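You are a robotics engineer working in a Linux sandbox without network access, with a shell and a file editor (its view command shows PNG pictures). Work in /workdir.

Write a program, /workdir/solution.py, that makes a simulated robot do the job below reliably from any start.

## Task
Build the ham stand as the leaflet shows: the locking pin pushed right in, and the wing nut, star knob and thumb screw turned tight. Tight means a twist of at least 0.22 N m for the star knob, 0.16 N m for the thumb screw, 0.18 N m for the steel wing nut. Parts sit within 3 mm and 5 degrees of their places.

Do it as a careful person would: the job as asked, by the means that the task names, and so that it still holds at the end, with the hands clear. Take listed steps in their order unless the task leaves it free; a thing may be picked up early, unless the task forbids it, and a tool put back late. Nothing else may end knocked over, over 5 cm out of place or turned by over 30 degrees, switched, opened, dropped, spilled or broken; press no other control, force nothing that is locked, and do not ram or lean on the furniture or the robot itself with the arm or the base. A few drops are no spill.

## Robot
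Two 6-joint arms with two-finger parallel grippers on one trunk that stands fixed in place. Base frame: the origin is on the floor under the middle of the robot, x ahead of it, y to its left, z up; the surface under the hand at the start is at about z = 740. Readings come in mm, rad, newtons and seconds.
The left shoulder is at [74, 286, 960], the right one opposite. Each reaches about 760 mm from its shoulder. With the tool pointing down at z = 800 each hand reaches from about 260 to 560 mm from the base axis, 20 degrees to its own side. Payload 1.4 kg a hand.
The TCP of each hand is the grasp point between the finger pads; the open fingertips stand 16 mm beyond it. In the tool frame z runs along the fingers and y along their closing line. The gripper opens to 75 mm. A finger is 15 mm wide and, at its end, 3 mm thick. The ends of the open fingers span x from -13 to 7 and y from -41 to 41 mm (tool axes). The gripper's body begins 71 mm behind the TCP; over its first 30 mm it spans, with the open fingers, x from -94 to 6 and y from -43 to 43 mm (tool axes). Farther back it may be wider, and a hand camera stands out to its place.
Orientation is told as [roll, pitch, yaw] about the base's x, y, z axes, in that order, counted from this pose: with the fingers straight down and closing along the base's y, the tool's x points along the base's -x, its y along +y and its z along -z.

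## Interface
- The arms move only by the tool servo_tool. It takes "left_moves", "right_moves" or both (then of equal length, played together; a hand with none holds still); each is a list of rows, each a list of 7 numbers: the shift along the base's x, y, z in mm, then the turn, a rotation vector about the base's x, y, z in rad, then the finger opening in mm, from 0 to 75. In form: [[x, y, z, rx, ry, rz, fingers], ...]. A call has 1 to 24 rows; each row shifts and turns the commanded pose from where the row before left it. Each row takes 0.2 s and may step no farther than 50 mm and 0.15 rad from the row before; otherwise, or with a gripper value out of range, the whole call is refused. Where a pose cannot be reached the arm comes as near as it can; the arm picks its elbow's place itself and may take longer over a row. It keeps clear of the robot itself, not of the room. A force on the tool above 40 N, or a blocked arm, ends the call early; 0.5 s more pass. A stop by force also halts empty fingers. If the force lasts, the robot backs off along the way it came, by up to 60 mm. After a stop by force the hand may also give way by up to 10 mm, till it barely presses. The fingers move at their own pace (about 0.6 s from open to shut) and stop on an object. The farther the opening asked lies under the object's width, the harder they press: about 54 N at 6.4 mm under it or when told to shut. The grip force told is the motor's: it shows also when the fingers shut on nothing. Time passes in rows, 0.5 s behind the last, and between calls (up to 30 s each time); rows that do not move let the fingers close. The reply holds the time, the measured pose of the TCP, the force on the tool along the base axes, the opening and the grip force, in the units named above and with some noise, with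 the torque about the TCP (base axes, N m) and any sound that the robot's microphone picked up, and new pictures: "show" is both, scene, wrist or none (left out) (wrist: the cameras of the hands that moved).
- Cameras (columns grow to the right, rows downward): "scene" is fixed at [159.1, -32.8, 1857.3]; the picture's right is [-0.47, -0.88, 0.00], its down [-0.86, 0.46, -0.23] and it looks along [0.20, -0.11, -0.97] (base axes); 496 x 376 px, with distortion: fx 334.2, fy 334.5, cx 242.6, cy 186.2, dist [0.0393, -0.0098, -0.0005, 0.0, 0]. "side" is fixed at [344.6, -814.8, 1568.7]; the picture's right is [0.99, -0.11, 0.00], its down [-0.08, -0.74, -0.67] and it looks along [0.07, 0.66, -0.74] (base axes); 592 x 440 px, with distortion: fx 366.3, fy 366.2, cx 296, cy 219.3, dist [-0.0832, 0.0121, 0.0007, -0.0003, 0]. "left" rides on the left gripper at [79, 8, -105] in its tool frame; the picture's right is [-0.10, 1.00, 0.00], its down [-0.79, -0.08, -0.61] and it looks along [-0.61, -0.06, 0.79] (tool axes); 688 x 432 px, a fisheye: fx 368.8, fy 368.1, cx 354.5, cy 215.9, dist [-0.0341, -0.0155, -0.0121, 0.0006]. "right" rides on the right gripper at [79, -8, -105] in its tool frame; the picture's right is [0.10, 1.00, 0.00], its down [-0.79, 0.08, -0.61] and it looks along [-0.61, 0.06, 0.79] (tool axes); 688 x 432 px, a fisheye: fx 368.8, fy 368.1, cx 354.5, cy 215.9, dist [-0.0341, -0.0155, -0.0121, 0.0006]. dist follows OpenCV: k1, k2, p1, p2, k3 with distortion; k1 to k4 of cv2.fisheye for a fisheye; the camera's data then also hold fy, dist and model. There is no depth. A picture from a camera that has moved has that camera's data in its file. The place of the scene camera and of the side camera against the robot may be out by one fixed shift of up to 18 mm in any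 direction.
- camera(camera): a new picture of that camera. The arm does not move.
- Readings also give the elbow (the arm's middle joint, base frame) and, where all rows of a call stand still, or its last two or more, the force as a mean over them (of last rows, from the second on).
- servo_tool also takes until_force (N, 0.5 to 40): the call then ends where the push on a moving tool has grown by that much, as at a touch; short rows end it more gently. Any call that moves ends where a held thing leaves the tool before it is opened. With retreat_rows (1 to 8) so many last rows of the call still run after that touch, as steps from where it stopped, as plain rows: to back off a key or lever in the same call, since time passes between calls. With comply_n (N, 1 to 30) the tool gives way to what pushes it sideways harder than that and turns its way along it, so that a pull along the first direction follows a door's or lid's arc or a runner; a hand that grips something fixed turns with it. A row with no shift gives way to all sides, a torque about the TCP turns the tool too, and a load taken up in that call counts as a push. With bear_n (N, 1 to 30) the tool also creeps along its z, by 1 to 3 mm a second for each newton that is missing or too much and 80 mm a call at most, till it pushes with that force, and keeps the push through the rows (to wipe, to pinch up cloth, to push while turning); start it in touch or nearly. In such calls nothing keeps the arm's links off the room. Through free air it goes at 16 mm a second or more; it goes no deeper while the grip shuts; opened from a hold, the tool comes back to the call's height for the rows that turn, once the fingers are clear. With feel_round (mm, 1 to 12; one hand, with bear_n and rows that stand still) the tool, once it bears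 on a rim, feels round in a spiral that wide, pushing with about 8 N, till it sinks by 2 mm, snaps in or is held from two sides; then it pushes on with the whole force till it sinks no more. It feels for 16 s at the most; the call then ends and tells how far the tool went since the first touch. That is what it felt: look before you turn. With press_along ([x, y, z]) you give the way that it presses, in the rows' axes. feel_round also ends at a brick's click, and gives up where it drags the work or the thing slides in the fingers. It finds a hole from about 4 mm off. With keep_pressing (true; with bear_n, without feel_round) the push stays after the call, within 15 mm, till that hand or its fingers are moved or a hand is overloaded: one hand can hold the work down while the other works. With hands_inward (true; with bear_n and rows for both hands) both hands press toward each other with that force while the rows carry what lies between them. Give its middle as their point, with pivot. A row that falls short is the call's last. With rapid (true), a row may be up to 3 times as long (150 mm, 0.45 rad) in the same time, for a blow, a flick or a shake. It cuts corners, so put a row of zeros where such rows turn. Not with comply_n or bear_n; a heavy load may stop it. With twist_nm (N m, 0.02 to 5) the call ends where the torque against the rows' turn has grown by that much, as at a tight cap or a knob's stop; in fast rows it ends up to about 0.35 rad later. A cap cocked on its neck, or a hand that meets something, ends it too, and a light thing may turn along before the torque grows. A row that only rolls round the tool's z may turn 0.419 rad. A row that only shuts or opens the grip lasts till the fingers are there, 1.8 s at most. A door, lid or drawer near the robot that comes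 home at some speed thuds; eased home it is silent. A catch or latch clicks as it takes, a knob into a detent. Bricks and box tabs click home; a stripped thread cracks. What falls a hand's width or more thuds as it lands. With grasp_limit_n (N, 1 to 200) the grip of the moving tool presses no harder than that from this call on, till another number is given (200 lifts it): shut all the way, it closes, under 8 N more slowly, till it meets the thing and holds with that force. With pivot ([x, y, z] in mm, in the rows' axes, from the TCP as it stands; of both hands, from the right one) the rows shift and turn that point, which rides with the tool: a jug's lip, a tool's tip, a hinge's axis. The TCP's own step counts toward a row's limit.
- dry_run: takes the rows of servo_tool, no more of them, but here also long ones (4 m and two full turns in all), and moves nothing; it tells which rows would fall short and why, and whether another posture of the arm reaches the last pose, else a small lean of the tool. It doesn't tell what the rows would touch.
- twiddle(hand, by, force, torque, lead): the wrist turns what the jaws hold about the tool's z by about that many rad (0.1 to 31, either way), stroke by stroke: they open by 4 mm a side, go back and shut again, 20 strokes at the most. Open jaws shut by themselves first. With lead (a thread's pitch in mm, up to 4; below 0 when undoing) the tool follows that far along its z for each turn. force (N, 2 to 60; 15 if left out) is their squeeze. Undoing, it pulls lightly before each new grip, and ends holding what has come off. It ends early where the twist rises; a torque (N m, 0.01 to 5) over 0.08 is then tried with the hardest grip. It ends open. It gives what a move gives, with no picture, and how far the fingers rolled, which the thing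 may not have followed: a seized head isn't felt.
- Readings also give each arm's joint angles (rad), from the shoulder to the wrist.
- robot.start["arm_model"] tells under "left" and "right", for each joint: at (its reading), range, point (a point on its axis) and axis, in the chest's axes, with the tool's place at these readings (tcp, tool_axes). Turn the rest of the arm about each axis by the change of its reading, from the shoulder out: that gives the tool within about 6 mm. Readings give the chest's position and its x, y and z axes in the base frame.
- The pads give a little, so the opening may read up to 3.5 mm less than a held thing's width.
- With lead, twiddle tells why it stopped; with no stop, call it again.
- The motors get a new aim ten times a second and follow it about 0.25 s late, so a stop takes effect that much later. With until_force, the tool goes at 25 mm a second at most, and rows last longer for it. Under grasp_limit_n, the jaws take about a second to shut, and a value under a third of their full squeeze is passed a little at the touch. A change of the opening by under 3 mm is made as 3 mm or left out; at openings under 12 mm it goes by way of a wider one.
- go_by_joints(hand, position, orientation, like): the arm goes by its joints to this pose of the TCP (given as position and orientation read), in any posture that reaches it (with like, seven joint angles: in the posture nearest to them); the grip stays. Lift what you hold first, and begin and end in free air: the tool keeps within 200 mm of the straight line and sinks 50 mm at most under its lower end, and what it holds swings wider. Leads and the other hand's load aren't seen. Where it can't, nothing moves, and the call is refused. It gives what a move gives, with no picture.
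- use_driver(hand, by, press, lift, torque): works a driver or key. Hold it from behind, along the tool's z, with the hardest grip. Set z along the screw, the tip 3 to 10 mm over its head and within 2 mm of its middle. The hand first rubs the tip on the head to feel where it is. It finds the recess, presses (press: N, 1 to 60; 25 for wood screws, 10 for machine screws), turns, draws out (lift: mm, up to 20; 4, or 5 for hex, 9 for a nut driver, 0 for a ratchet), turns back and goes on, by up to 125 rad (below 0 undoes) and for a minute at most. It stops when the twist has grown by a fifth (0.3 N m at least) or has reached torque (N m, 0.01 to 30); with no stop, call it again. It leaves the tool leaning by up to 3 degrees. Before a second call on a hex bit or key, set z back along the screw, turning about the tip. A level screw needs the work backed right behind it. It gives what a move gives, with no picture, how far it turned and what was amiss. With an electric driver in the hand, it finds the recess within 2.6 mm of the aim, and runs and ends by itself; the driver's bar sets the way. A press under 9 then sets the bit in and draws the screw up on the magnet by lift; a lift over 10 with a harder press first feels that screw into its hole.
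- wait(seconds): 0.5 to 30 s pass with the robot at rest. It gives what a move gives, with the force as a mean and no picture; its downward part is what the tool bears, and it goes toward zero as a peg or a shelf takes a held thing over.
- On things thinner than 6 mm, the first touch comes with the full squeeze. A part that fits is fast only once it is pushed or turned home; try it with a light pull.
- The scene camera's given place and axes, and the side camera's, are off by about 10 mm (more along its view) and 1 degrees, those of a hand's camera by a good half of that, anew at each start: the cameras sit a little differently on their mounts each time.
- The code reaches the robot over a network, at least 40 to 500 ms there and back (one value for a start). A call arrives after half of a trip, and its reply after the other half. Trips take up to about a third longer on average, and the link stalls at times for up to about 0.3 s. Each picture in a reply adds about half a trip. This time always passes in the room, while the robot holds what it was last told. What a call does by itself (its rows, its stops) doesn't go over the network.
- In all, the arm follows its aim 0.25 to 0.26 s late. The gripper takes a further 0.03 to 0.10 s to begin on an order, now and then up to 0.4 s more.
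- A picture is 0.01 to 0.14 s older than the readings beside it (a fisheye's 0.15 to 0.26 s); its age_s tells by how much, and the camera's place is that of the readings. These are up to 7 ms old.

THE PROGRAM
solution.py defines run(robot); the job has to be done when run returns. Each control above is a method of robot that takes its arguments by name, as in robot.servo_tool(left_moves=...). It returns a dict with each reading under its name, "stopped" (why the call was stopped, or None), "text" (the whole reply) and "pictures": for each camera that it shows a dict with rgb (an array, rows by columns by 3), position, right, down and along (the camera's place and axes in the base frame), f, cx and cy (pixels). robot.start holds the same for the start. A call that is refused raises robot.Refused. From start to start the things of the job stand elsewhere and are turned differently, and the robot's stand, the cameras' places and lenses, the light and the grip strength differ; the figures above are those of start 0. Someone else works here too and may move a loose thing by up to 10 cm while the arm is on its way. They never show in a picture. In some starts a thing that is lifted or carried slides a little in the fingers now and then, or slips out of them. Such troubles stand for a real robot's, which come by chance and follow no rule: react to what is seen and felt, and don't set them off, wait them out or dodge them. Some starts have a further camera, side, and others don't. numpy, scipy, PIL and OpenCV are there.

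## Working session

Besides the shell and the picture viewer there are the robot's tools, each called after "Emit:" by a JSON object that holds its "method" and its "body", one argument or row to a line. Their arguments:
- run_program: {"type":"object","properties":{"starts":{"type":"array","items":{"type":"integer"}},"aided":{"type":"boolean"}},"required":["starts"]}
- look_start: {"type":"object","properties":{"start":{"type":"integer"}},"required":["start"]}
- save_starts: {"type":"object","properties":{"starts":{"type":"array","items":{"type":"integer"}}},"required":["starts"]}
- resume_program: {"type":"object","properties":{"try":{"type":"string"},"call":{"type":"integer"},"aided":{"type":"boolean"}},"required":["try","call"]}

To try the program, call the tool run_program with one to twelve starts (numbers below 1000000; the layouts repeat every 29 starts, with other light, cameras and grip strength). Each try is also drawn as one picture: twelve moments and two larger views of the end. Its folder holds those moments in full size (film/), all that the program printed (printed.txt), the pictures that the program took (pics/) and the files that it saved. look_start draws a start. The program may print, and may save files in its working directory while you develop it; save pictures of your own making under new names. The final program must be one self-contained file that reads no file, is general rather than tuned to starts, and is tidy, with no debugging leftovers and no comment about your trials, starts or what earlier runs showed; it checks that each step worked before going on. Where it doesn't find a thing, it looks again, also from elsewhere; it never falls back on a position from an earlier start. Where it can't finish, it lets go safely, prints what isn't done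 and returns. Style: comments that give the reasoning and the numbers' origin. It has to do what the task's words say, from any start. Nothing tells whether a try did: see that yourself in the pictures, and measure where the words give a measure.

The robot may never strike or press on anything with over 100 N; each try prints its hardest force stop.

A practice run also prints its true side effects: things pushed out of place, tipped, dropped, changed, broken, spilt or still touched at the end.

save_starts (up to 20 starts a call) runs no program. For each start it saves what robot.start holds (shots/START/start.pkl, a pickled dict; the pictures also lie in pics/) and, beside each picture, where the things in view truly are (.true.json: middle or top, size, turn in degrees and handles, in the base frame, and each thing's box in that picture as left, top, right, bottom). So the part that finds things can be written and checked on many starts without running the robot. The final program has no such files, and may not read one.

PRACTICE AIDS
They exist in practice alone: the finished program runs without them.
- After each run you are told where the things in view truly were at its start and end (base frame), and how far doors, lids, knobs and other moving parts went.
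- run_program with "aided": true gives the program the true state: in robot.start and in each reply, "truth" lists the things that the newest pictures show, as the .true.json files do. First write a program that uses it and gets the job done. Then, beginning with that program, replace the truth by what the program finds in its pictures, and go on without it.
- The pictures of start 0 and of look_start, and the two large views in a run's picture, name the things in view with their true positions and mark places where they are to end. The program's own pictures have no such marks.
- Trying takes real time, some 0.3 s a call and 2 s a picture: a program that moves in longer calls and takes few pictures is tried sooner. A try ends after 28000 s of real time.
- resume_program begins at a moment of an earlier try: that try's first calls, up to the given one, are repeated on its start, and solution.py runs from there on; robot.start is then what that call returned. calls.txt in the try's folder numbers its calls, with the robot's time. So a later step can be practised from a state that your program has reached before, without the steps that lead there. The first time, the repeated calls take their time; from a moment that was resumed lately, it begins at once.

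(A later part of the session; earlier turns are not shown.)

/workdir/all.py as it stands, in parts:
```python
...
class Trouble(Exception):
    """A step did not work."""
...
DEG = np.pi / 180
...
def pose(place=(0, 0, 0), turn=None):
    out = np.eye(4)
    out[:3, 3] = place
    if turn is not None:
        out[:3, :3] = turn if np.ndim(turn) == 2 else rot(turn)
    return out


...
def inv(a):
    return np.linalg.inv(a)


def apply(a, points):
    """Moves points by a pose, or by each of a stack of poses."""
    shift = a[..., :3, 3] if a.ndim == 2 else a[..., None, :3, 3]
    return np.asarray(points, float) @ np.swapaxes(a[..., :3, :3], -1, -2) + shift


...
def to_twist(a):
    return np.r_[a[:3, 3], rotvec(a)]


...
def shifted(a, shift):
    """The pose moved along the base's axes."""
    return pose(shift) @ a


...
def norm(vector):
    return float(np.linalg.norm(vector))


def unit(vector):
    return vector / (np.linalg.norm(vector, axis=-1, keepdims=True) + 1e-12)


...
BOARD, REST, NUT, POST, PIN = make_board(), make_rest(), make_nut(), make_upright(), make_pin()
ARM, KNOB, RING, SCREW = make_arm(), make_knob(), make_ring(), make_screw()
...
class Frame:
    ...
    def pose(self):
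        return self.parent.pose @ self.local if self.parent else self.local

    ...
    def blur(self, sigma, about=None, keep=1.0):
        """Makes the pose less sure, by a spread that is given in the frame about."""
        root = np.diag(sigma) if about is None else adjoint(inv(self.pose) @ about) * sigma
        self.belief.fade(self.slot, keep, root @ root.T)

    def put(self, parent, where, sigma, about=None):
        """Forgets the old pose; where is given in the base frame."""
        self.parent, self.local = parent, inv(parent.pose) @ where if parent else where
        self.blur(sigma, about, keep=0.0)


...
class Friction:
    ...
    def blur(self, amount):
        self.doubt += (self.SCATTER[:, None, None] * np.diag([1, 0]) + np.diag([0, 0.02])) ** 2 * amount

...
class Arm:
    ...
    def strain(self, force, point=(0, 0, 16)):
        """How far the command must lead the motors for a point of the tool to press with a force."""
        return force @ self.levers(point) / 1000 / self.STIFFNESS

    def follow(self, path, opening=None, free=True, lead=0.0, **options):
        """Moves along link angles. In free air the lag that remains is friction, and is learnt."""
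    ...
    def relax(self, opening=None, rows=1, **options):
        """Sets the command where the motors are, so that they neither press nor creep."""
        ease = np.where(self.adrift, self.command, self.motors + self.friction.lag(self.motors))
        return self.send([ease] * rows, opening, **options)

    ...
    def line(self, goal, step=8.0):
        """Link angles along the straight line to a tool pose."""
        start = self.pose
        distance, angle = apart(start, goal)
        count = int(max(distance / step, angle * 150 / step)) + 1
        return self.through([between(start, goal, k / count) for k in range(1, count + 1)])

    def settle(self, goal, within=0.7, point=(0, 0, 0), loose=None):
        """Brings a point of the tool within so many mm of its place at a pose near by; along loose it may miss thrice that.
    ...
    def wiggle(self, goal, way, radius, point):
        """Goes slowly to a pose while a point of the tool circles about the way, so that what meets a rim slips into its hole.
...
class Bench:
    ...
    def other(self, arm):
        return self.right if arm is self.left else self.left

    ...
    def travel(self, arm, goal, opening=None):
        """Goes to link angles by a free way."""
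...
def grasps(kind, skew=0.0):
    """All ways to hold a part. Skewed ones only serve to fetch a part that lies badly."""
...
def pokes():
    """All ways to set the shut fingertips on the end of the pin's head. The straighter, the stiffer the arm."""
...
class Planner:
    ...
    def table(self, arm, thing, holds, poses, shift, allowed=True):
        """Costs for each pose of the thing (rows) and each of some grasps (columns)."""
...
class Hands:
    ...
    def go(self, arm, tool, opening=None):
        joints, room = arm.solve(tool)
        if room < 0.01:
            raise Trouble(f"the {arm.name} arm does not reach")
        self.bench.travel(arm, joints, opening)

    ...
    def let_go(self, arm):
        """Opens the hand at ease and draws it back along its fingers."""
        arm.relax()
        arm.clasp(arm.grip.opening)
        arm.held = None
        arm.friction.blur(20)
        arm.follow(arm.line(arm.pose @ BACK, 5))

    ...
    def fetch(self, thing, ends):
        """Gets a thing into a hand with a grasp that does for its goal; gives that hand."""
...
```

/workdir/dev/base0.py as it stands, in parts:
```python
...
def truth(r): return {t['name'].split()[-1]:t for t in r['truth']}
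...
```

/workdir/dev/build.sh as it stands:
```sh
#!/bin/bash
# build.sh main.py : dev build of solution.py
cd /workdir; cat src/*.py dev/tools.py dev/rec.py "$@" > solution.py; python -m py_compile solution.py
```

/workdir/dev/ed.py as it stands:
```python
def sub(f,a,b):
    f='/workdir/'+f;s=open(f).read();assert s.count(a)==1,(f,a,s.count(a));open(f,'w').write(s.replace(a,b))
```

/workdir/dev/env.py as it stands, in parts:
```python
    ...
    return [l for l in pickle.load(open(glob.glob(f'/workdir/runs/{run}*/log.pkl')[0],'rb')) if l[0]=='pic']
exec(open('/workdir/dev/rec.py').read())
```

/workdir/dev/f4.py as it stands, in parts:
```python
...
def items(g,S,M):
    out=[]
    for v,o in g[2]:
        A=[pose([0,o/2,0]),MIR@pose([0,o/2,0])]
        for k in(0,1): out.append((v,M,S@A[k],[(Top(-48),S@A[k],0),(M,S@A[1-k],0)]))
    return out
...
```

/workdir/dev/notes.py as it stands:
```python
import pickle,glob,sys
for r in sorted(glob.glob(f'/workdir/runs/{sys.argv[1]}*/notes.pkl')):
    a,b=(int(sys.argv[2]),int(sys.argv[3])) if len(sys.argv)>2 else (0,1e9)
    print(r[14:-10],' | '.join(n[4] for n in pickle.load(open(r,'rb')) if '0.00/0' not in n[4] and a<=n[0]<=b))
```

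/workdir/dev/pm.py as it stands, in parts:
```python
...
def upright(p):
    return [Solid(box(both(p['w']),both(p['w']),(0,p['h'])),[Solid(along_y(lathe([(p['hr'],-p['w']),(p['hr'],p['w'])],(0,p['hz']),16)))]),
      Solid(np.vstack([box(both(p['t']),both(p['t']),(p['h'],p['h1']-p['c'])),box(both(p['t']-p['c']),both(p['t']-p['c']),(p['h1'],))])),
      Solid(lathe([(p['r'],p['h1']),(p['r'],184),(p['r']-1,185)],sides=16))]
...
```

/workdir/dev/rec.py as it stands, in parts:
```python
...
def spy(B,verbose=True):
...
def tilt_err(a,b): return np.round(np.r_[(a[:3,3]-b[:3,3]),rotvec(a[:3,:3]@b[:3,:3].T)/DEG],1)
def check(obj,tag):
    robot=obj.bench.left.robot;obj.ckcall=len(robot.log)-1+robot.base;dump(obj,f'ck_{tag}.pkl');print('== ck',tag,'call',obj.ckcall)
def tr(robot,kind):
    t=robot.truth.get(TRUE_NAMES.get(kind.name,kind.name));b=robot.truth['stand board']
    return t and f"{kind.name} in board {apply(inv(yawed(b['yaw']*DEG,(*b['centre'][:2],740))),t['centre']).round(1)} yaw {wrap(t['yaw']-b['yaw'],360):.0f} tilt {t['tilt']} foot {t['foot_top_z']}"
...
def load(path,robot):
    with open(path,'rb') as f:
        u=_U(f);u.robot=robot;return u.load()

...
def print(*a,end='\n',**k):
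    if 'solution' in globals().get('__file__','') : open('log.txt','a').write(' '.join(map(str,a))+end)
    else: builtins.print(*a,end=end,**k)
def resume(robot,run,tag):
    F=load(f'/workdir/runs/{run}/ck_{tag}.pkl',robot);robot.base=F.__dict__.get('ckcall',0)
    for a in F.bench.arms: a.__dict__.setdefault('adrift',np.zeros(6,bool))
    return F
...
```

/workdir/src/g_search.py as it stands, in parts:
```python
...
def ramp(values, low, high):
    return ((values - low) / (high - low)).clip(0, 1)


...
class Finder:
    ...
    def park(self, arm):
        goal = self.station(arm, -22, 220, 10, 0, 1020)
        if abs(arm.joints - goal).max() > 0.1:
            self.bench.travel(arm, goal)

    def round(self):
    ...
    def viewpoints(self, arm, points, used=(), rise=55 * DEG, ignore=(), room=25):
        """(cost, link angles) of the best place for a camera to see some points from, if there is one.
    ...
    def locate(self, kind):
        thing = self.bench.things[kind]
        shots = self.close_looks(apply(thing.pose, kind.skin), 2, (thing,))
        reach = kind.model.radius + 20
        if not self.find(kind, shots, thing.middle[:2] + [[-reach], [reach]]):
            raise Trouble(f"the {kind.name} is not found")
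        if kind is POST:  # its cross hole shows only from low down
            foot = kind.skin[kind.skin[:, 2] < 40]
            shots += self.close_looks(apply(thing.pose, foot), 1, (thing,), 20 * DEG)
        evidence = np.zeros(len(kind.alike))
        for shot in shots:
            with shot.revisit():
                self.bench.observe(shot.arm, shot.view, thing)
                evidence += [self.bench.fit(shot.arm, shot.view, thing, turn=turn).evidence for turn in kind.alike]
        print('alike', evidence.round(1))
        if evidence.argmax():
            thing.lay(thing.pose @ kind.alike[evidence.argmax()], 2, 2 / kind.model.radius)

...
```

```bash
cd /workdir; cat > src/j_fitting.py <<'EOF'


# ------------------------------------------------------------------ fitting

class Joint:
    """Where a part belongs on its host.

    seat is its pose there, out the way out and tip the point of it that meets
    the host first. Heights count from the seat: at hover it is clear of the host,
    at stroke it meets the hole's mouth, from leave on it stays by itself and
    at thread it slides no farther.
    """

    def __init__(self, kind, host, seat, stroke, out=Z, tip=(0, 0, 0), hover=0, leave=0, thread=0):
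        self.kind, self.host, self.seat, self.out, self.tip = kind, host, pose(seat), out, np.array(tip)
        self.hover, self.stroke, self.leave, self.thread = max(hover, stroke + 12), stroke, max(leave, thread), thread


class Fitting:
    """Puts one part onto its host."""

    def __init__(self, hands, joint):
        self.hands, self.finder, self.bench, self.joint = hands, hands.finder, hands.bench, joint
        self.thing, self.host = self.bench.things[joint.kind], self.bench.things[joint.host]
        self.arm, self.helper, self.turn = None, None, np.eye(4)

    @property
    def out(self):
        return self.host.pose[:3, :3] @ self.joint.out

    def place(self, height, turn=None):
        return self.host.pose @ shifted(self.joint.seat, height * self.joint.out) @ (self.turn if turn is None else turn)

    def tool(self, height):
        return self.place(height) @ inv(self.thing.local)

    def offset(self):
        """How far the part's tip is out of its seat, and how far aside."""
        miss = apply(self.thing.pose, self.joint.tip) - apply(self.place(0), self.joint.tip)
        return miss @ self.out, norm(np.cross(miss, self.out))

    def tables(self):
        """Each arm's costs of fitting the part, for each of its like turns and each grasp."""
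        joint, holds, out = self.joint, grasps(self.joint.kind), {}
        tools = np.array([[self.place(joint.stroke, turn) @ grasp.tool for grasp in holds] for turn in joint.kind.same])
        for arm in self.bench.arms:
            # A camera behind the hole's mouth is of little help.
            facing = unit((tools @ arm.camera.local)[..., :3, 3] - apply(self.place(joint.stroke), joint.tip)) @ self.out
            # The part may sit some mm off in the grip. A grip that has to leave it half way costs 4 more.
            out[arm] = 5 * ramp(-facing, -0.4, 0) + np.min([
                4 * (lowest > joint.thread) + self.hands.planner.table(
                    arm, self.thing, holds, [self.place(lowest, turn) for turn in joint.kind.same], self.out * (joint.hover - lowest))
                for lowest in {max(height - 4, 0) for height in (joint.thread, joint.leave)}], axis=0)
        return out

    def bring(self):
        """Fetches the part and holds it over its place."""
        joint, tables = self.joint, self.tables()
        if min(costs.min() for costs in tables.values()) == np.inf:
            raise Trouble(f"no hand reaches the place of the {joint.kind.name}")
        self.arm = self.hands.fetch(self.thing, {arm: costs.min(axis=0) for arm, costs in tables.items()})
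        self.turn = joint.kind.same[tables[self.arm][:, grasps(joint.kind).index(self.arm.grip)].argmin()]
        self.hands.go(self.arm, self.tool(joint.hover))

    def call_helper(self, height):
        """The other hand's camera looks on from the side."""
        helper, skin = self.bench.other(self.arm), self.joint.kind.skin
        points = apply(self.place(height), skin[np.linalg.norm(skin - self.joint.tip, axis=1) < 30])
        cost, joints = self.finder.viewpoints(helper, points, [self.arm.camera.pose[:3, 3]], 30 * DEG, (self.thing,), 35)
        note('helper cost', cost)
        self.helper = None
        if joints is not None:
            with contextlib.suppress(Trouble):
                self.bench.travel(helper, joints, 0)
                self.helper = helper

    def watch(self):
        """Both cameras look at the part and its host."""
        for arm in filter(None, (self.arm, self.helper)):
            self.hands.watch(arm, self.host, *[self.thing] * (arm.held is None))

    def aim(self, gap, within):
        self.arm.settle(self.tool(self.joint.stroke + gap), within, apply(self.thing.local, self.joint.tip), self.out)

    def advance(self, height, radius):
        self.arm.wiggle(self.tool(height), self.out, radius, apply(self.thing.local, self.joint.tip))

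    def enter(self, depth=2.5):
        """Gets the part's tip at least so deep onto its host."""
        arm, stroke = self.arm, self.joint.stroke
        for attempt in range(10):
            self.aim(8, 2)
            self.watch()
            self.aim(3, 0.8)
            note('  aimed', np.round(self.offset(), 1))
            # The arm is soft: 6 mm too far press with about 2 N.
            self.advance(stroke - depth - 4, 1.5 + 0.3 * attempt)
            self.watch()
            height, aside = self.offset()
            note('enter', attempt, round(height - stroke, 1), round(aside, 1))
            if height < stroke - depth and aside < 2.5:
                return
            arm.follow(arm.line(self.tool(stroke + 8), 3))
        raise Trouble(f"the {self.joint.kind.name} does not go on")

    def lowest(self):
        """How far in the hand can lead the part, the way it has come to hold it."""
        grip, heights = self.arm.grip, np.linspace(self.joint.leave, self.joint.thread, 20)
        costs = self.hands.planner.costs(self.arm, self.thing, np.array([self.tool(height) for height in heights]),
                                         np.tile((grip.opening, grip.width), (20, 1)), 0 * Z)
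        return heights[np.minimum.accumulate(costs < np.inf)].min(initial=self.joint.leave)

    def sink(self):
        """Leads the part on to its seat, backing off a little where it catches."""
        caught, lowest = 0, self.lowest()
        while caught < 5:
            height = self.offset()[0]
            aim = max(height - 12, lowest - 4)
            if caught:
                self.arm.follow(self.arm.line(self.tool(height + 2), 2), free=False)
            self.advance(aim, 1 + 0.5 * caught)
            if aim < lowest or self.offset()[0] > aim + 4:
                self.watch()
                note('sink', caught, np.round(self.offset(), 1), 'lowest', lowest)
                if self.offset()[0] < lowest + 2.2:
                    return
                caught += self.offset()[0] > height - 2
        raise Trouble(f"the {self.joint.kind.name} does not go home")

    def release(self):
        self.arm.relax()
        height = np.clip(self.offset()[0], self.joint.thread, self.joint.leave)
        self.thing.put(self.host, self.place(height), [0.4, 0.4, 0.4, 0.008, 0.008, 0.008])
        self.hands.let_go(self.arm)
        self.watch()


class Pinning(Fitting):
    """The pin goes in level, beside the upright. Where no grip can follow it all the way, the fingertips push it home."""

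    def push(self):
        height, square = self.offset()[0], np.eye(4)
        options = [(cost + poke.cost, arm, poke) for arm in self.bench.arms for poke, cost in zip(
            pokes(), self.hands.planner.table(arm, self.thing, pokes(), [self.place(0, square)], self.out * (height + 15))[0])]
        cost, arm, poke = min(options, key=lambda option: option[0])
        if cost == np.inf:
            raise Trouble("no finger reaches the locking pin")
        if arm is not self.arm:
            self.finder.park(self.bench.other(arm))
            self.arm, self.helper = arm, None

        def tool(height):
            return self.place(height, square) @ poke.tool

        def tip():
            return (apply(arm.pose, 16 * Z) - apply(tool(0), 16 * Z)) @ self.out
        self.hands.go(arm, tool(height + 15), 0)
        self.watch()
        arm.settle(tool(self.offset()[0] + 6), 1, 16 * Z, self.out)
        for _ in range(8):
            # The pin slides under 2 N; from 6 N on the whole stand does.
            before = tip()
            arm.follow(arm.line(tool(max(before - 12, -3)), 2), free=False, lead=arm.strain(-2 * self.out))
            note('  push', round(before, 1), round(tip(), 1), arm.force)
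            if tip() < -1 or before - tip() < 0.5:
                break
        self.thing.local = shifted(self.thing.local, self.joint.out * (np.clip(tip(), 0, height) - self.offset()[0]))
        self.thing.blur([0.1, 2, 0.1, 0.003, 0.2, 0.003])
        self.host.blur([1, 3, 0, 0, 0, 0.015])
        arm.follow(arm.line(tool(tip() + 15), 3))
        self.watch()
EOF
cat > src/l_job.py <<'EOF'


# ------------------------------------------------------------------ the job

JOINTS = [Joint(REST, BOARD, (-150, 0, 24), 18, tip=(82, 0, 0)),
          Joint(NUT, BOARD, (-68, 0, 27), 15, thread=6),
          Joint(POST, BOARD, (150, 0, 24), 40),
          Joint(PIN, BOARD, (150, -34.8, 44.5), 60.3, -Y, tip=(0, 60.3, 0), leave=37),
          Joint(ARM, POST, (0, 0, 150), 19.5, hover=45),
          Joint(KNOB, POST, (0, 0, 170), 15, thread=6),
          Joint(RING, ARM, (-80, 0, 20), 19, tip=(0, 0, -19)),
          Joint(SCREW, RING, (0, 0, 48), 38, thread=6)]
EOF
python - <<'EOF'
import sys;sys.path.insert(0,'dev')
from ed import sub
sub('src/g_search.py',"print('alike'","note('alike'")
sub('dev/rec.py',"def resume(robot,run,tag):","def note(*a): print(*a)\ndef resume(robot,run,tag):")
EOF
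cat > dev/m12.py <<'EOF'

@guarded
def run(robot):
    W=resume(robot,'051_start3','left3');B=W.bench;spy(B,False);H=W.hands;F=H.finder
    W.__class__=Pinning;W.joint=JOINTS[3]
    for _ in range(3):
        W.push();print('pushed',np.round(W.offset(),1),np.round(to_twist(inv(W.place(0))@W.thing.pose)[3:]/DEG,1),tr(robot,PIN),robot.truth['stand board']['centre'])
        if W.offset()[0]<1: break
    check(H,'done3')
    for k in (4,5):
        J=JOINTS[k];F.locate(J.kind);W=Fitting(H,J);W.bring();print(W.arm.name,W.arm.grip.tool.round(2));W.call_helper(J.stroke+5);check(W,f'hover{k}')
        W.enter();check(W,f'in{k}');W.sink();W.release();print('free',tilt_err(W.thing.pose,W.place(0)),tr(robot,J.kind));check(W,f'done{k}')
EOF
dev/build.sh dev/m12.py; cat dev/env.py; cat dev/tools.py | head -50
```

```text
import glob,pickle,json,sys,time,os
_src=''.join(open(f).read() for f in sorted(glob.glob('/workdir/src/*.py')))
open('/workdir/all.py','w').write(_src);exec(compile(_src,'/workdir/all.py','exec'),globals())
exec(open('/workdir/dev/tools.py').read())
sys.path.insert(0,'/workdir/dev')
from sheet import sheet
def pics(run):
    return [l for l in pickle.load(open(glob.glob(f'/workdir/runs/{run}*/log.pkl')[0],'rb')) if l[0]=='pic']
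exec(open('/workdir/dev/rec.py').read())
import glob,pickle,json,sys,time,os
np.set_printoptions(precision=3,suppress=True,linewidth=200)
def overlay(view,items,z=2,crop=None,pad=15,gam=0.75,flip=True,size=None,label='',thin=1):
    """items: (model, seen, others)"""
    P=[Edges(view,m,s,o,2).pixels[::thin] for m,s,o in items]
    A=np.vstack(P+[np.zeros((0,2))])
    if crop is None:
        if len(A)==0: crop=(0,0,688,432)
        else: crop=(*np.maximum(A.min(0)-pad,0).astype(int),*np.minimum(A.max(0)+pad,view.size).astype(int))
    x0,y0,x1,y1=crop
    if size: z=min(size[0]/(x1-x0),size[1]/(y1-y0))
    m=cv2.resize(view.rgb[y0:y1,x0:x1],None,fx=z,fy=z,interpolation=cv2.INTER_CUBIC)
    m=(255*(m/255.)**gam).astype(np.uint8)
    for k,p in enumerate(P):
        for u,v in (p-[x0,y0]+0.5)*z-0.5:
            cv2.circle(m,(int(u*8),int(v*8)),5,[(255,0,0),(0,0,255),(255,0,255),(0,255,255),(255,255,0)][k%5],-1,cv2.LINE_AA,3)
    if flip: m=np.ascontiguousarray(m[::-1,::-1])
    cv2.putText(m,str(label),(3,14),0,0.5,(255,255,0))
    return m
def rectify(view,S,xr,yr,z=8,grid=5,label=''):
    "plane z=0 of the frame S (in camera)"
    u,v=np.meshgrid(np.arange(xr[0],xr[1],1/z),np.arange(yr[1],yr[0],-1/z))
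    px=view.project(apply(S,np.dstack([u,v,0*u]))).astype(np.float32)
    m=cv2.remap(view.rgb,px[...,0],px[...,1],cv2.INTER_CUBIC);m=(255*(m/255.)**.7).astype(np.uint8)
    for x in range(int(np.ceil(xr[0]/grid))*grid,xr[1],grid):
        for y in range(int(np.ceil(yr[0]/grid))*grid,yr[1],grid):
            cv2.circle(m,(int((x-xr[0])*z),int((yr[1]-y)*z)),1,(255,0,0) if x==0 or y==0 else (0,0,255),-1)
    cv2.putText(m,str(label),(3,14),0,0.5,(255,255,0));return m
```

Emit:
{"method": "resume_program", "body": {
  "try": "051_start3",
  "call": 655,
  "aided": true
}}

```text
start 3: the program ran to its end; ended at 1742 s after 163 calls; force stops 0; side effects: jamonero arm is still touched; picture: runs/053_start3/film.png
truly, at the start (base frame, mm): stand board middle [419.0, -87.0, 772.0], turned -89.0 degrees; spiked rest middle [297.0, 373.0, 765.0], turned 109.0 degrees; upright middle [517.0, 404.0, 832.0], turned -123.0 degrees; locking pin middle [293.0, -328.0, 751.0], turned 163.0 degrees; wooden arm middle [585.0, -402.0, 750.0], turned -101.0 degrees; hoof ring middle [442.0, 259.0, 818.0], turned -91.0 degrees; steel wing nut middle [295.0, -99.0, 747.0], turned -139.0 degrees; star knob middle [456.0, -363.0, 751.0], turned 128.0 degrees; thumb screw middle [547.0, 155.0, 748.0], turned 176.0 degrees; pine holder middle [442.0, 264.0, 762.0], turned -91.0 degrees; leaflet middle [722.0, -101.0, 873.0], turned -88.0 degrees
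truly, at the end (base frame, mm): stand board middle [418.0, -87.0, 772.0], turned -89.0 degrees; spiked rest middle [417.0, 29.0, 789.0], turned -89.0 degrees; upright middle [421.0, -237.0, 856.0], turned 91.0 degrees; locking pin middle [402.0, -237.0, 784.0], turned 91.0 degrees; wooden arm middle [421.0, -276.0, 951.0], turned 91.0 degrees; hoof ring middle [442.0, 259.0, 818.0], turned -91.0 degrees; steel wing nut middle [417.0, -19.0, 778.0], turned 36.0 degrees; star knob middle [456.0, -363.0, 751.0], turned 128.0 degrees; thumb screw middle [547.0, 155.0, 748.0], turned 176.0 degrees; leaflet middle [722.0, -101.0, 873.0], turned -88.0 degrees
EXC <run_path>.Trouble: the wooden arm does not go on
```

```bash
cd /workdir; cat runs/053_start3/log.txt; python dev/notes.py 053 | tr '|' '\n' | grep -v 'oard\|rest\| nut' | tr '\n' '|' | cut -c1-3500
```

```text
  push 40.4 21.2 [-1.2 -1.6  0.7]
  push 21.2 5.4 [-2.1 -0.3  1.3]
  push 5.4 -0.5 [-4.1 -0.4  0.5]
  push -0.5 -0.8 [-4.1  0.3 -1.5]
pushed [1.3 0.3] [-0.1  9.6  0. ] locking pin in board [149.7 -18.6  44. ] yaw -180 tilt 165 foot [769.0, 798.0] [418.0, -87.0, 772.0]
  push 6.9 0.9 [-6.1  0.2  1.7]
  push 0.9 0.8 [-5.1 -1.2  2.9]
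pushed [1.  0.5] [ 0.1 10.3  0.1] locking pin in board [149.7 -18.6  44. ] yaw -180 tilt 165 foot [769.0, 798.0] [418.0, -87.0, 772.0]
== ck done3 call 682
alike [178.4 116.5]
  [37] SHORT [" the arm can't take that pose from this posture; short by 11.0 mm and 0.017 rad)"]
right [[  1.   0.   0. -45.]
 [  0.  -1.   0.   0.]
 [  0.   0.  -1.  19.]
 [  0.   0.   0.   1.]]
helper cost 2.1322915503101494
== ck hover4 call 736
  aimed [22.8  0.6]
enter 0 -0.7 5.3
  aimed [22.   0.4]
enter 1 -0.8 4.3
  aimed [24.7  0.5]
enter 2 -0.5 5.9
  aimed [22.9  0.6]
enter 3 -0.3 5.1
  aimed [22.1  0.2]
enter 4 -0.6 4.6
  aimed [22.8  0.2]
enter 5 -0.1 4.8
  aimed [22.9  0.4]
enter 6 -0.2 5.8
  aimed [23.3  0.3]
enter 7 -0.1 5.8
  aimed [22.2  0.3]
enter 8 -8.1 3.4
  aimed [24.1  0.6]
enter 9 -0.4 6.1
enter:1957 < run:2223 < run:2208 Trouble('the wooden arm does not go on')
calls 164 pics 0 real 233 robot 198 clock 1741.6
 r6: pin 0.31/54/6 d0.9/0.3 | r18: pin 0.56/47/3 d1.8/9.6 | r21: pin 0.49/46/0 d0.1/0.2 | r27: pin 0.53/46/0 d0.3/0.5 | r33: arm 0.79/192/12 d4.0/0.3 | r33: arm 0.80/191/1 d0.7/0.2 | r33: arm 0.67/182/2 d0.8/0.2 | r33: arm 0.84/189/12 d5.8/1.0 | r33: arm 0.84/190/1 d0.5/0.1 | r33: arm 0.66/197/1 d0.5/0.1 | r41: arm 0.81/225/14 d4.4/0.5 | r47: arm 0.77/208/3 d1.3/0.3 | r52: arm 0.73/155/3 d4.2/12.0 | r55: arm 0.72/154/0 d0.0/0.1 | r62: arm 0.77/228/2 d3.8/0.8 | r64: arm 0.79/207/8 d1.7/0.9 | r67: arm 0.71/224/3 d0.9/0.1 | r74: arm 0.69/225/1 d1.6/0.2 | r83: arm 0.57/224/2 d0.6/0.5 | r83:ight 0.40/66/0 d0.2/0.0 | l84:ight 0.64/113/3 d0.8/0.1 | l84: arm 0.53/113/29 d2.3/0.3 | r94: arm 0.60/212/1 d0.6/0.2 | r94:ight 0.40/58/0 d0.2/0.0 | l95:ight 0.61/109/3 d1.0/0.0 | l95: arm 0.59/113/22 d1.9/0.3 | r97: arm 0.56/228/1 d0.6/0.3 | r97:ight 0.43/69/1 d0.3/0.0 | l98:ight 0.66/120/2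 d0.8/0.0 | l98: arm 0.58/111/9 d1.0/0.2 | r101: arm 0.60/212/1 d0.6/0.4 | r101:ight 0.42/55/1 d0.3/0.0 | l102:ight 0.64/111/5 d1.2/0.0 | l102: arm 0.62/113/12 d1.3/0.1 | r104: arm 0.54/225/1 d0.6/0.3 | r104:ight 0.42/70/0 d0.1/0.0 | l105:ight 0.68/118/2 d0.9/0.0 | l105: arm 0.56/110/13 d1.2/0.2 | r109: arm 0.60/211/1 d0.5/0.3 | r109:ight 0.47/58/2 d0.5/0.0 | l110:ight 0.63/108/2 d0.7/0.0 | l110: arm 0.64/112/11 d1.2/0.2 | r112: arm 0.57/229/0 d0.5/0.3 | r112:ight 0.41/74/0 d0.1/0.0 | l113:ight 0.67/118/3 d0.8/0.0 | l113: arm 0.58/111/10 d0.8/0.3 | r116: arm 0.59/212/0 d0.5/0.3 | r116:ight 0.42/58/2 d0.5/0.0 | l117:ight 0.61/109/7 d1.3/0.0 | l117: arm 0.60/113/12 d1.3/0.2 | r119: arm 0.53/228/0 d0.4/0.5 | r119:ight 0.44/68/0 d0.2/0.0 | l120:ight 0.70/118/3 d0.5/0.0 | l120: arm 0.57/110/8 d0.8/0.2 | r124: arm 0.58/212/1 d0.6/0.4 | r124:ight 0.31/58/0 d0.1/0.0 | l125:ight 0.62/112/2 d0.6/0.0 | l125: arm 0.64/112/9 d1.3/0.1 | r127: arm 0.56/225/0 d0.1/0.1 | r127:ight 0.48/69/1 d0.3/0.0 | l128:ight 0.67/123/4 d0.9/0.0 | l128: arm 0.61/110/9 d1.2/0.1 | r131: arm 0.61/211/0 d0.5/0.1 | r131:ight 0.41/58/1 d0.2/0.0 | l132:ight 0.64/108/12 d1.2/0.1 | l132: arm 0.63/112/8 d1.1/0.1 | r134: arm 0.54/229/1 d0.5/0.5 | r134:ight 0.45/67/1 d0.3/0.0 | l135:ight 0.66/118/5 d0.8/0.1 | l135: arm 0.61/109/6 d0.5/0.3 | r139: arm 0.60/213/0 d0.5/0.3 | r139:ight 0.24/59/1 d0.2/0.0 | l140:ight 0.53/108/10 d0.7/0.1 | l140: arm 0.62/112/14 d1.5/0.2 | r142: arm 0.56/228/1 d0.3/0.4 | r142:ight 0.37/66/1 d0.1/0.0 | l143:ight 0.70/117/8 d0.6/0.1 | l143: arm 0.58/109/6 d0.6/0.3 | r146: arm 0.59/213/0 d0.4/0.4 | r146:ight 0.24/58/0 d0.2/0.0 | l147:ight 0.52/107/9 d0.5/0.1 | l147: arm 0.63/112/16 d1.5/0.2 | r149: arm 0.55/229/0 d0.3/0.3 | r149:ight 0.43/67/1 d0.2/0.0 | l150:ight 0.68/116/6 d0.6/0.1 | l150: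 arm 0.62/109/6 d0.7/0.2 | r154: arm 0.61/210/1 d0.5/0.4 | r154:ight 0.29/66/0 d0.1/0.0 | l155:ight 0.35/94/7 d0.5/0.1 | l155: arm 0.65/110/11 d1.4/0.2 | r157: arm 0.56/225/0 d0.1/0.2 | r157:ight 0.47/74/1 d0.2/0.0 | l158:ight 0.67/122/2 d0.7/0.0 | l158: arm 0.62/109/6 d1.1/0.0 | r161: arm 0.61/212/0 d0.3/0.1 | r161:ight 0.43/58/3 d0.5/0.0 | l162:ight 0.61/105/2 d0.4/0.0 | l162: arm 0.67/110/8 d1.0/0.1|
```

```bash
cd /workdir; python dev/show.py 053 big arm 83 84 94 95
```

```text
(no output)
```

View /workdir/v/a.png

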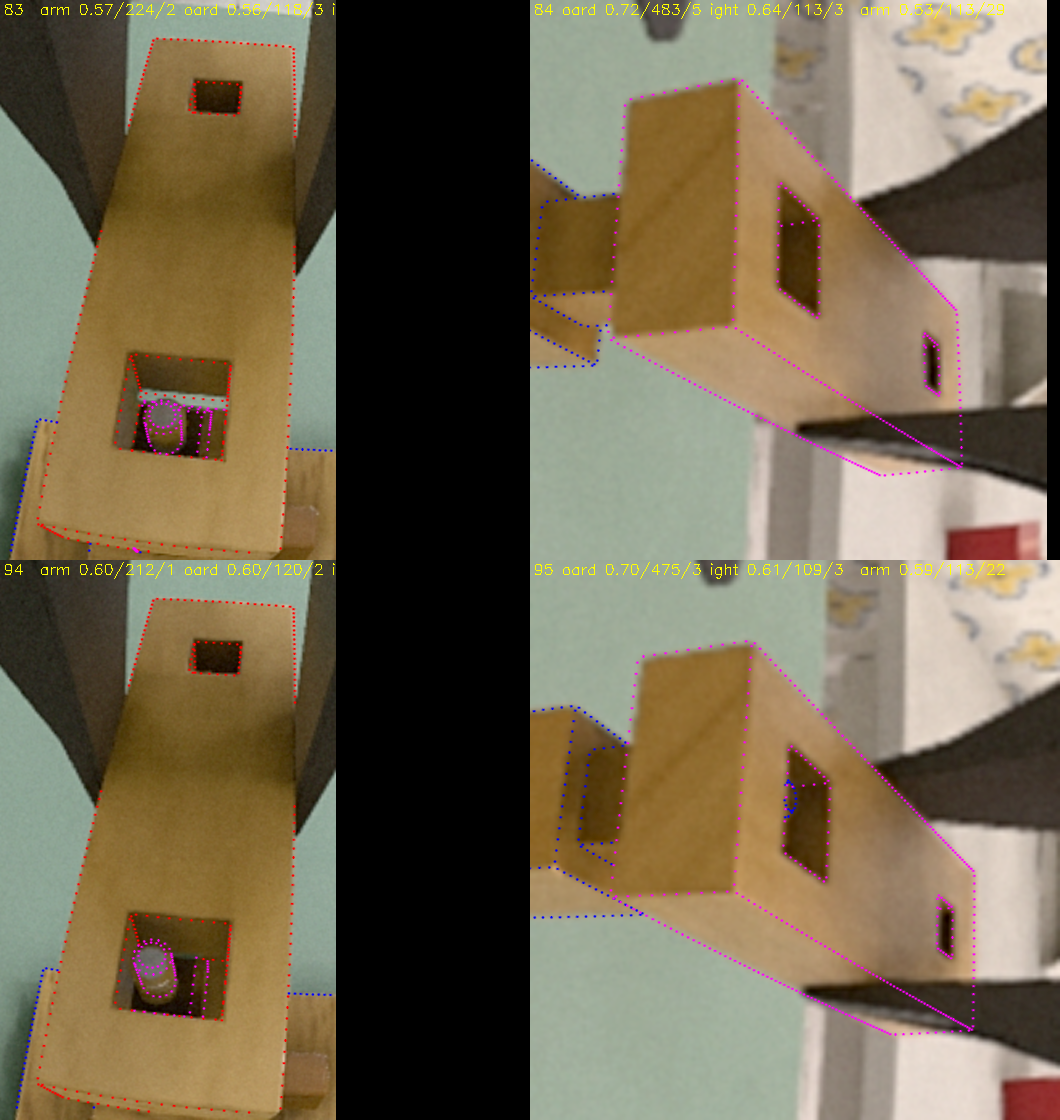

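```bash
cd /workdir; cat dev/r4.py dev/r3.py; python - <<'EOF'
import pickle,numpy as np
np.set_printoptions(precision=1,suppress=True,linewidth=200)
L=pickle.load(open('runs/053_start3/rec.pkl','rb'))
for k in range(83,104):
    n,kw,r=L[k];m=kw.get('right_moves')
    print(k,n,len(m) if m else '',np.sum(m,0)[:3] if m else '',(np.sum(m,0)[3:6]*1000) if m else '',r['right_position'],np.round(np.array(r['right_orientation'])*1000),r['right_ft_force'],np.round(np.array(r['right_joint angles'])*1000).astype(int))
EOF
```

```text
# r4.py RUN TAG BASE a b: commands and motors
from env import *
run,tag=sys.argv[1:3];robot=Replay(run+'*');W=load(glob.glob(f'/workdir/runs/{run}*/ck_{tag}.pkl')[0],robot);B=W.bench
base=int(sys.argv[3]);a=W.arm;C=forward(a.side,a.command)[0];print(a.motors,gravity(a.side,a.motors),a.friction.state.T,a.friction.lag(a.motors,1)*1000,a.friction.lag(a.motors,-1)*1000,a.errors[6:12]*1000,sep='\n');m0=a.motors
print((a.pose[:3,:3]@(adjoint(pose(-apply(W.thing.local,W.joint.tip)))@jacobian(a.side,a.joints))[:3]).round())
for i in range(W.ckcall-base+1,int(sys.argv[4])):
    name,kw,r=robot.all[i]
    rows=kw.get(a.name+'_moves')
    if not rows: continue
    cs=[]
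    for row in rows: C=pose(C[:3,3]+row[:3],rot(row[3:6])@C[:3,:3]);cs.append(inverse(a.side,C)[0])
    m=a.read_motors(r)
    if len(rows)>20 and len(sys.argv)>5:
        for c in cs: print('      ',np.round((c-m0)*1000))
    print(i,len(rows),'cmd',np.round((cs[-1]-m0)*1000),'mot',np.round((m-m0)*1000),'lag',np.round((cs[-1]-m)*1000),r[a.name+'_ft_force'],'pic' if r['pictures'] else '')
# r3.py RUN TAG : runs the vision of a Fitting over the recorded pictures after a checkpoint
from env import *
run,tag=sys.argv[1:3];robot=Replay(run+'*');W=load(glob.glob(f'/workdir/runs/{run}*/ck_{tag}.pkl')[0],robot);B=W.bench
base=int(sys.argv[3]);spy(B,False);t0=time.time()
for i in range(W.ckcall-base+1,len(robot.all)):
    r=robot.undo(robot.all[i][2]);robot.log=robot.all[:i+1]
    for a in B.arms:
        if a.name+'_moves' in robot.all[i][1]:
            a.read(r)
            if len(sys.argv)>4 and a is W.arm and int(sys.argv[4])<=i<=int(sys.argv[5]): print('     ',i,len(robot.all[i][1][a.name+'_moves']),tilt_err(W.thing.pose@pose(W.joint.tip),W.place(W.joint.stroke)@pose(W.joint.tip)),a.slack.round(1),(a.errors[-6:]*1000).round(1),a.force)
    for name,p in r['pictures'].items():
        a=getattr(B,name);v=View(p);n=len(NOTES)
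        if a.held: W.hands.check_grip(a,v)
        B.scan(a,v,[W.host] if a is W.arm else [W.host,W.thing])
        print(' | '.join(x[4] for x in NOTES[n:] if '0.00/0' not in x[4]),tilt_err(W.thing.pose@pose(W.joint.tip),W.place(W.joint.stroke)@pose(W.joint.tip)))
print(time.time()-t0)
83 servo_tool 2 [-6.6  0.7  5.8] [-1.6 -5.3  2. ] [418.3, -278.4, 959.2] [  -31.   -12. -1540.] [2.5, -0.3, 0.4] [ -54  370    0 1466 1337 1587 1485]
84 servo_tool    [418.2, -278.3, 959.1] [  -33.   -12. -1540.] [1.6, -0.9, 0.4] [ -54  370    0 1466 1337 1587 1485]
85 servo_tool 3 [  2.2  -2.8 -15.3] [-17.1  20.8   1.6] [417.9, -280.1, 954.4] [  -40.   -26. -1538.] [-0.8, -0.2, -1.0] [ -54  377    0 1473 1328 1599 1485]
86 servo_tool 3 [ 0.8  5.2 19.4] [ 26.1 -63.1  -0.4] [418.6, -278.1, 960.7] [  -13.   -17. -1537.] [3.5, 0.1, 0.4] [ -52  353    0 1482 1318 1590 1485]
87 servo_tool 3 [  0.2  -1.2 -18.6] [-7.9 46.5  2.2] [419.8, -278.2, 955.4] [  -21.   -18. -1536.] [-0.4, 0.7, 0.2] [ -52  367    0 1485 1309 1590 1485]
88 servo_tool 3 [-2.7  0.2 13.8] [ -3.1 -26.3 -28.4] [420.2, -278.6, 955.9] [  -19.   -17. -1555.] [2.7, 0.1, 0.1] [ -54  365    0 1485 1311 1590 1503]
89 servo_tool 3 [-0.3 -0.6  1. ] [ 0.6 -2.  -4.4] [419.5, -278.9, 955.3] [  -23.   -17. -1560.] [4.0, -0.1, 0.1] [ -54  363    0 1489 1311 1590 1504]
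90 servo_tool 3 [ 6.1 -0.6  0.5] [ 0.4 -9.6 41.4] [419.0, -279.4, 955.2] [  -23.   -18. -1543.] [-1.2, 0.8, -1.4] [ -56  365    0 1489 1311 1590 1487]
91 servo_tool 3 [ 2.5 -0.7  1.5] [ -1.2  -6.8 -13.6] [419.7, -278.9, 956.2] [  -19.   -18. -1541.] [-1.1, 0.6, -1.4] [ -54  365    0 1485 1311 1590 1487]
92 servo_tool 3 [-6.1  1.   1.6] [ -0.1   3.5 -30.7] [420.4, -279.5, 958.1] [  -14.   -17. -1562.] [2.6, -0.3, -0.3] [ -56  358    0 1485 1311 1590 1506]
93 servo_tool 24 [ -3.6  -2.8 -17.1] [22.8  2.5 29.7] [416.2, -278.6, 950.6] [   -2.     9. -1548.] [2.2, 0.4, 2.6] [ -66  335    0 1548 1258 1562 1482]
94 servo_tool 2 [-0.4  3.1  3.2] [ 5.   3.2 -3.4] [415.9, -277.0, 950.9] [   -2.     9. -1544.] [1.2, 0.0, 0.7] [ -63  335    0 1548 1260 1562 1482]
95 servo_tool    [415.8, -277.0, 950.9] [   -2.     9. -1544.] [2.4, -0.4, 0.8] [ -63  335    0 1548 1260 1562 1482]
96 servo_tool 6 [8.  0.2 9. ] [-29.2   9.5  -2.6] [420.3, -279.5, 961.1] [   -2.   -11. -1550.] [-3.6, -0.2, -1.7] [ -59  349    0 1487 1307 1581 1489]
97 servo_tool 2 [-4.2 -1.3  0.8] [10.1 -6.3  3. ] [420.0, -279.9, 961.2] [   -2.   -11. -1550.] [0.4, -0.3, -0.4] [ -61  347    0 1487 1307 1581 1489]
98 servo_tool    [420.0, -279.8, 961.2] [   -3.   -11. -1550.] [0.6, -0.2, -0.6] [ -61  347    0 1487 1307 1581 1489]
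99 servo_tool 3 [  0.8   2.3 -11.9] [ 18.5  36.8 -18.6] [420.4, -279.8, 955.1] [  -21.    -3. -1559.] [-1.0, 0.6, -0.3] [ -63  367    0 1487 1309 1576 1496]
100 servo_tool 24 [-4.4 -7.5 -3.1] [-29.  -44.9  26.7] [416.8, -279.7, 950.6] [    5.     5. -1550.] [2.4, 0.9, 5.2] [ -68  332    0 1555 1251 1566 1482]
101 servo_tool 2 [0.3 4.9 4.8] [24.9 -1.5 -6. ] [416.5, -279.1, 950.8] [    5.     9. -1550.] [2.2, 0.2, 2.5] [ -68  332    0 1555 1251 1562 1480]
102 servo_tool    [416.4, -279.2, 950.9] [    5.     9. -1550.] [1.6, 0.2, 2.6] [ -68  330    0 1555 1251 1562 1480]
103 servo_tool 6 [7.4 1.7 8.9] [-23.1  15.9  -0.1] [420.1, -279.9, 960.2] [   -5.    -5. -1550.] [-3.7, -0.3, -1.9] [ -63  353    0 1487 1309 1578 1487]
```

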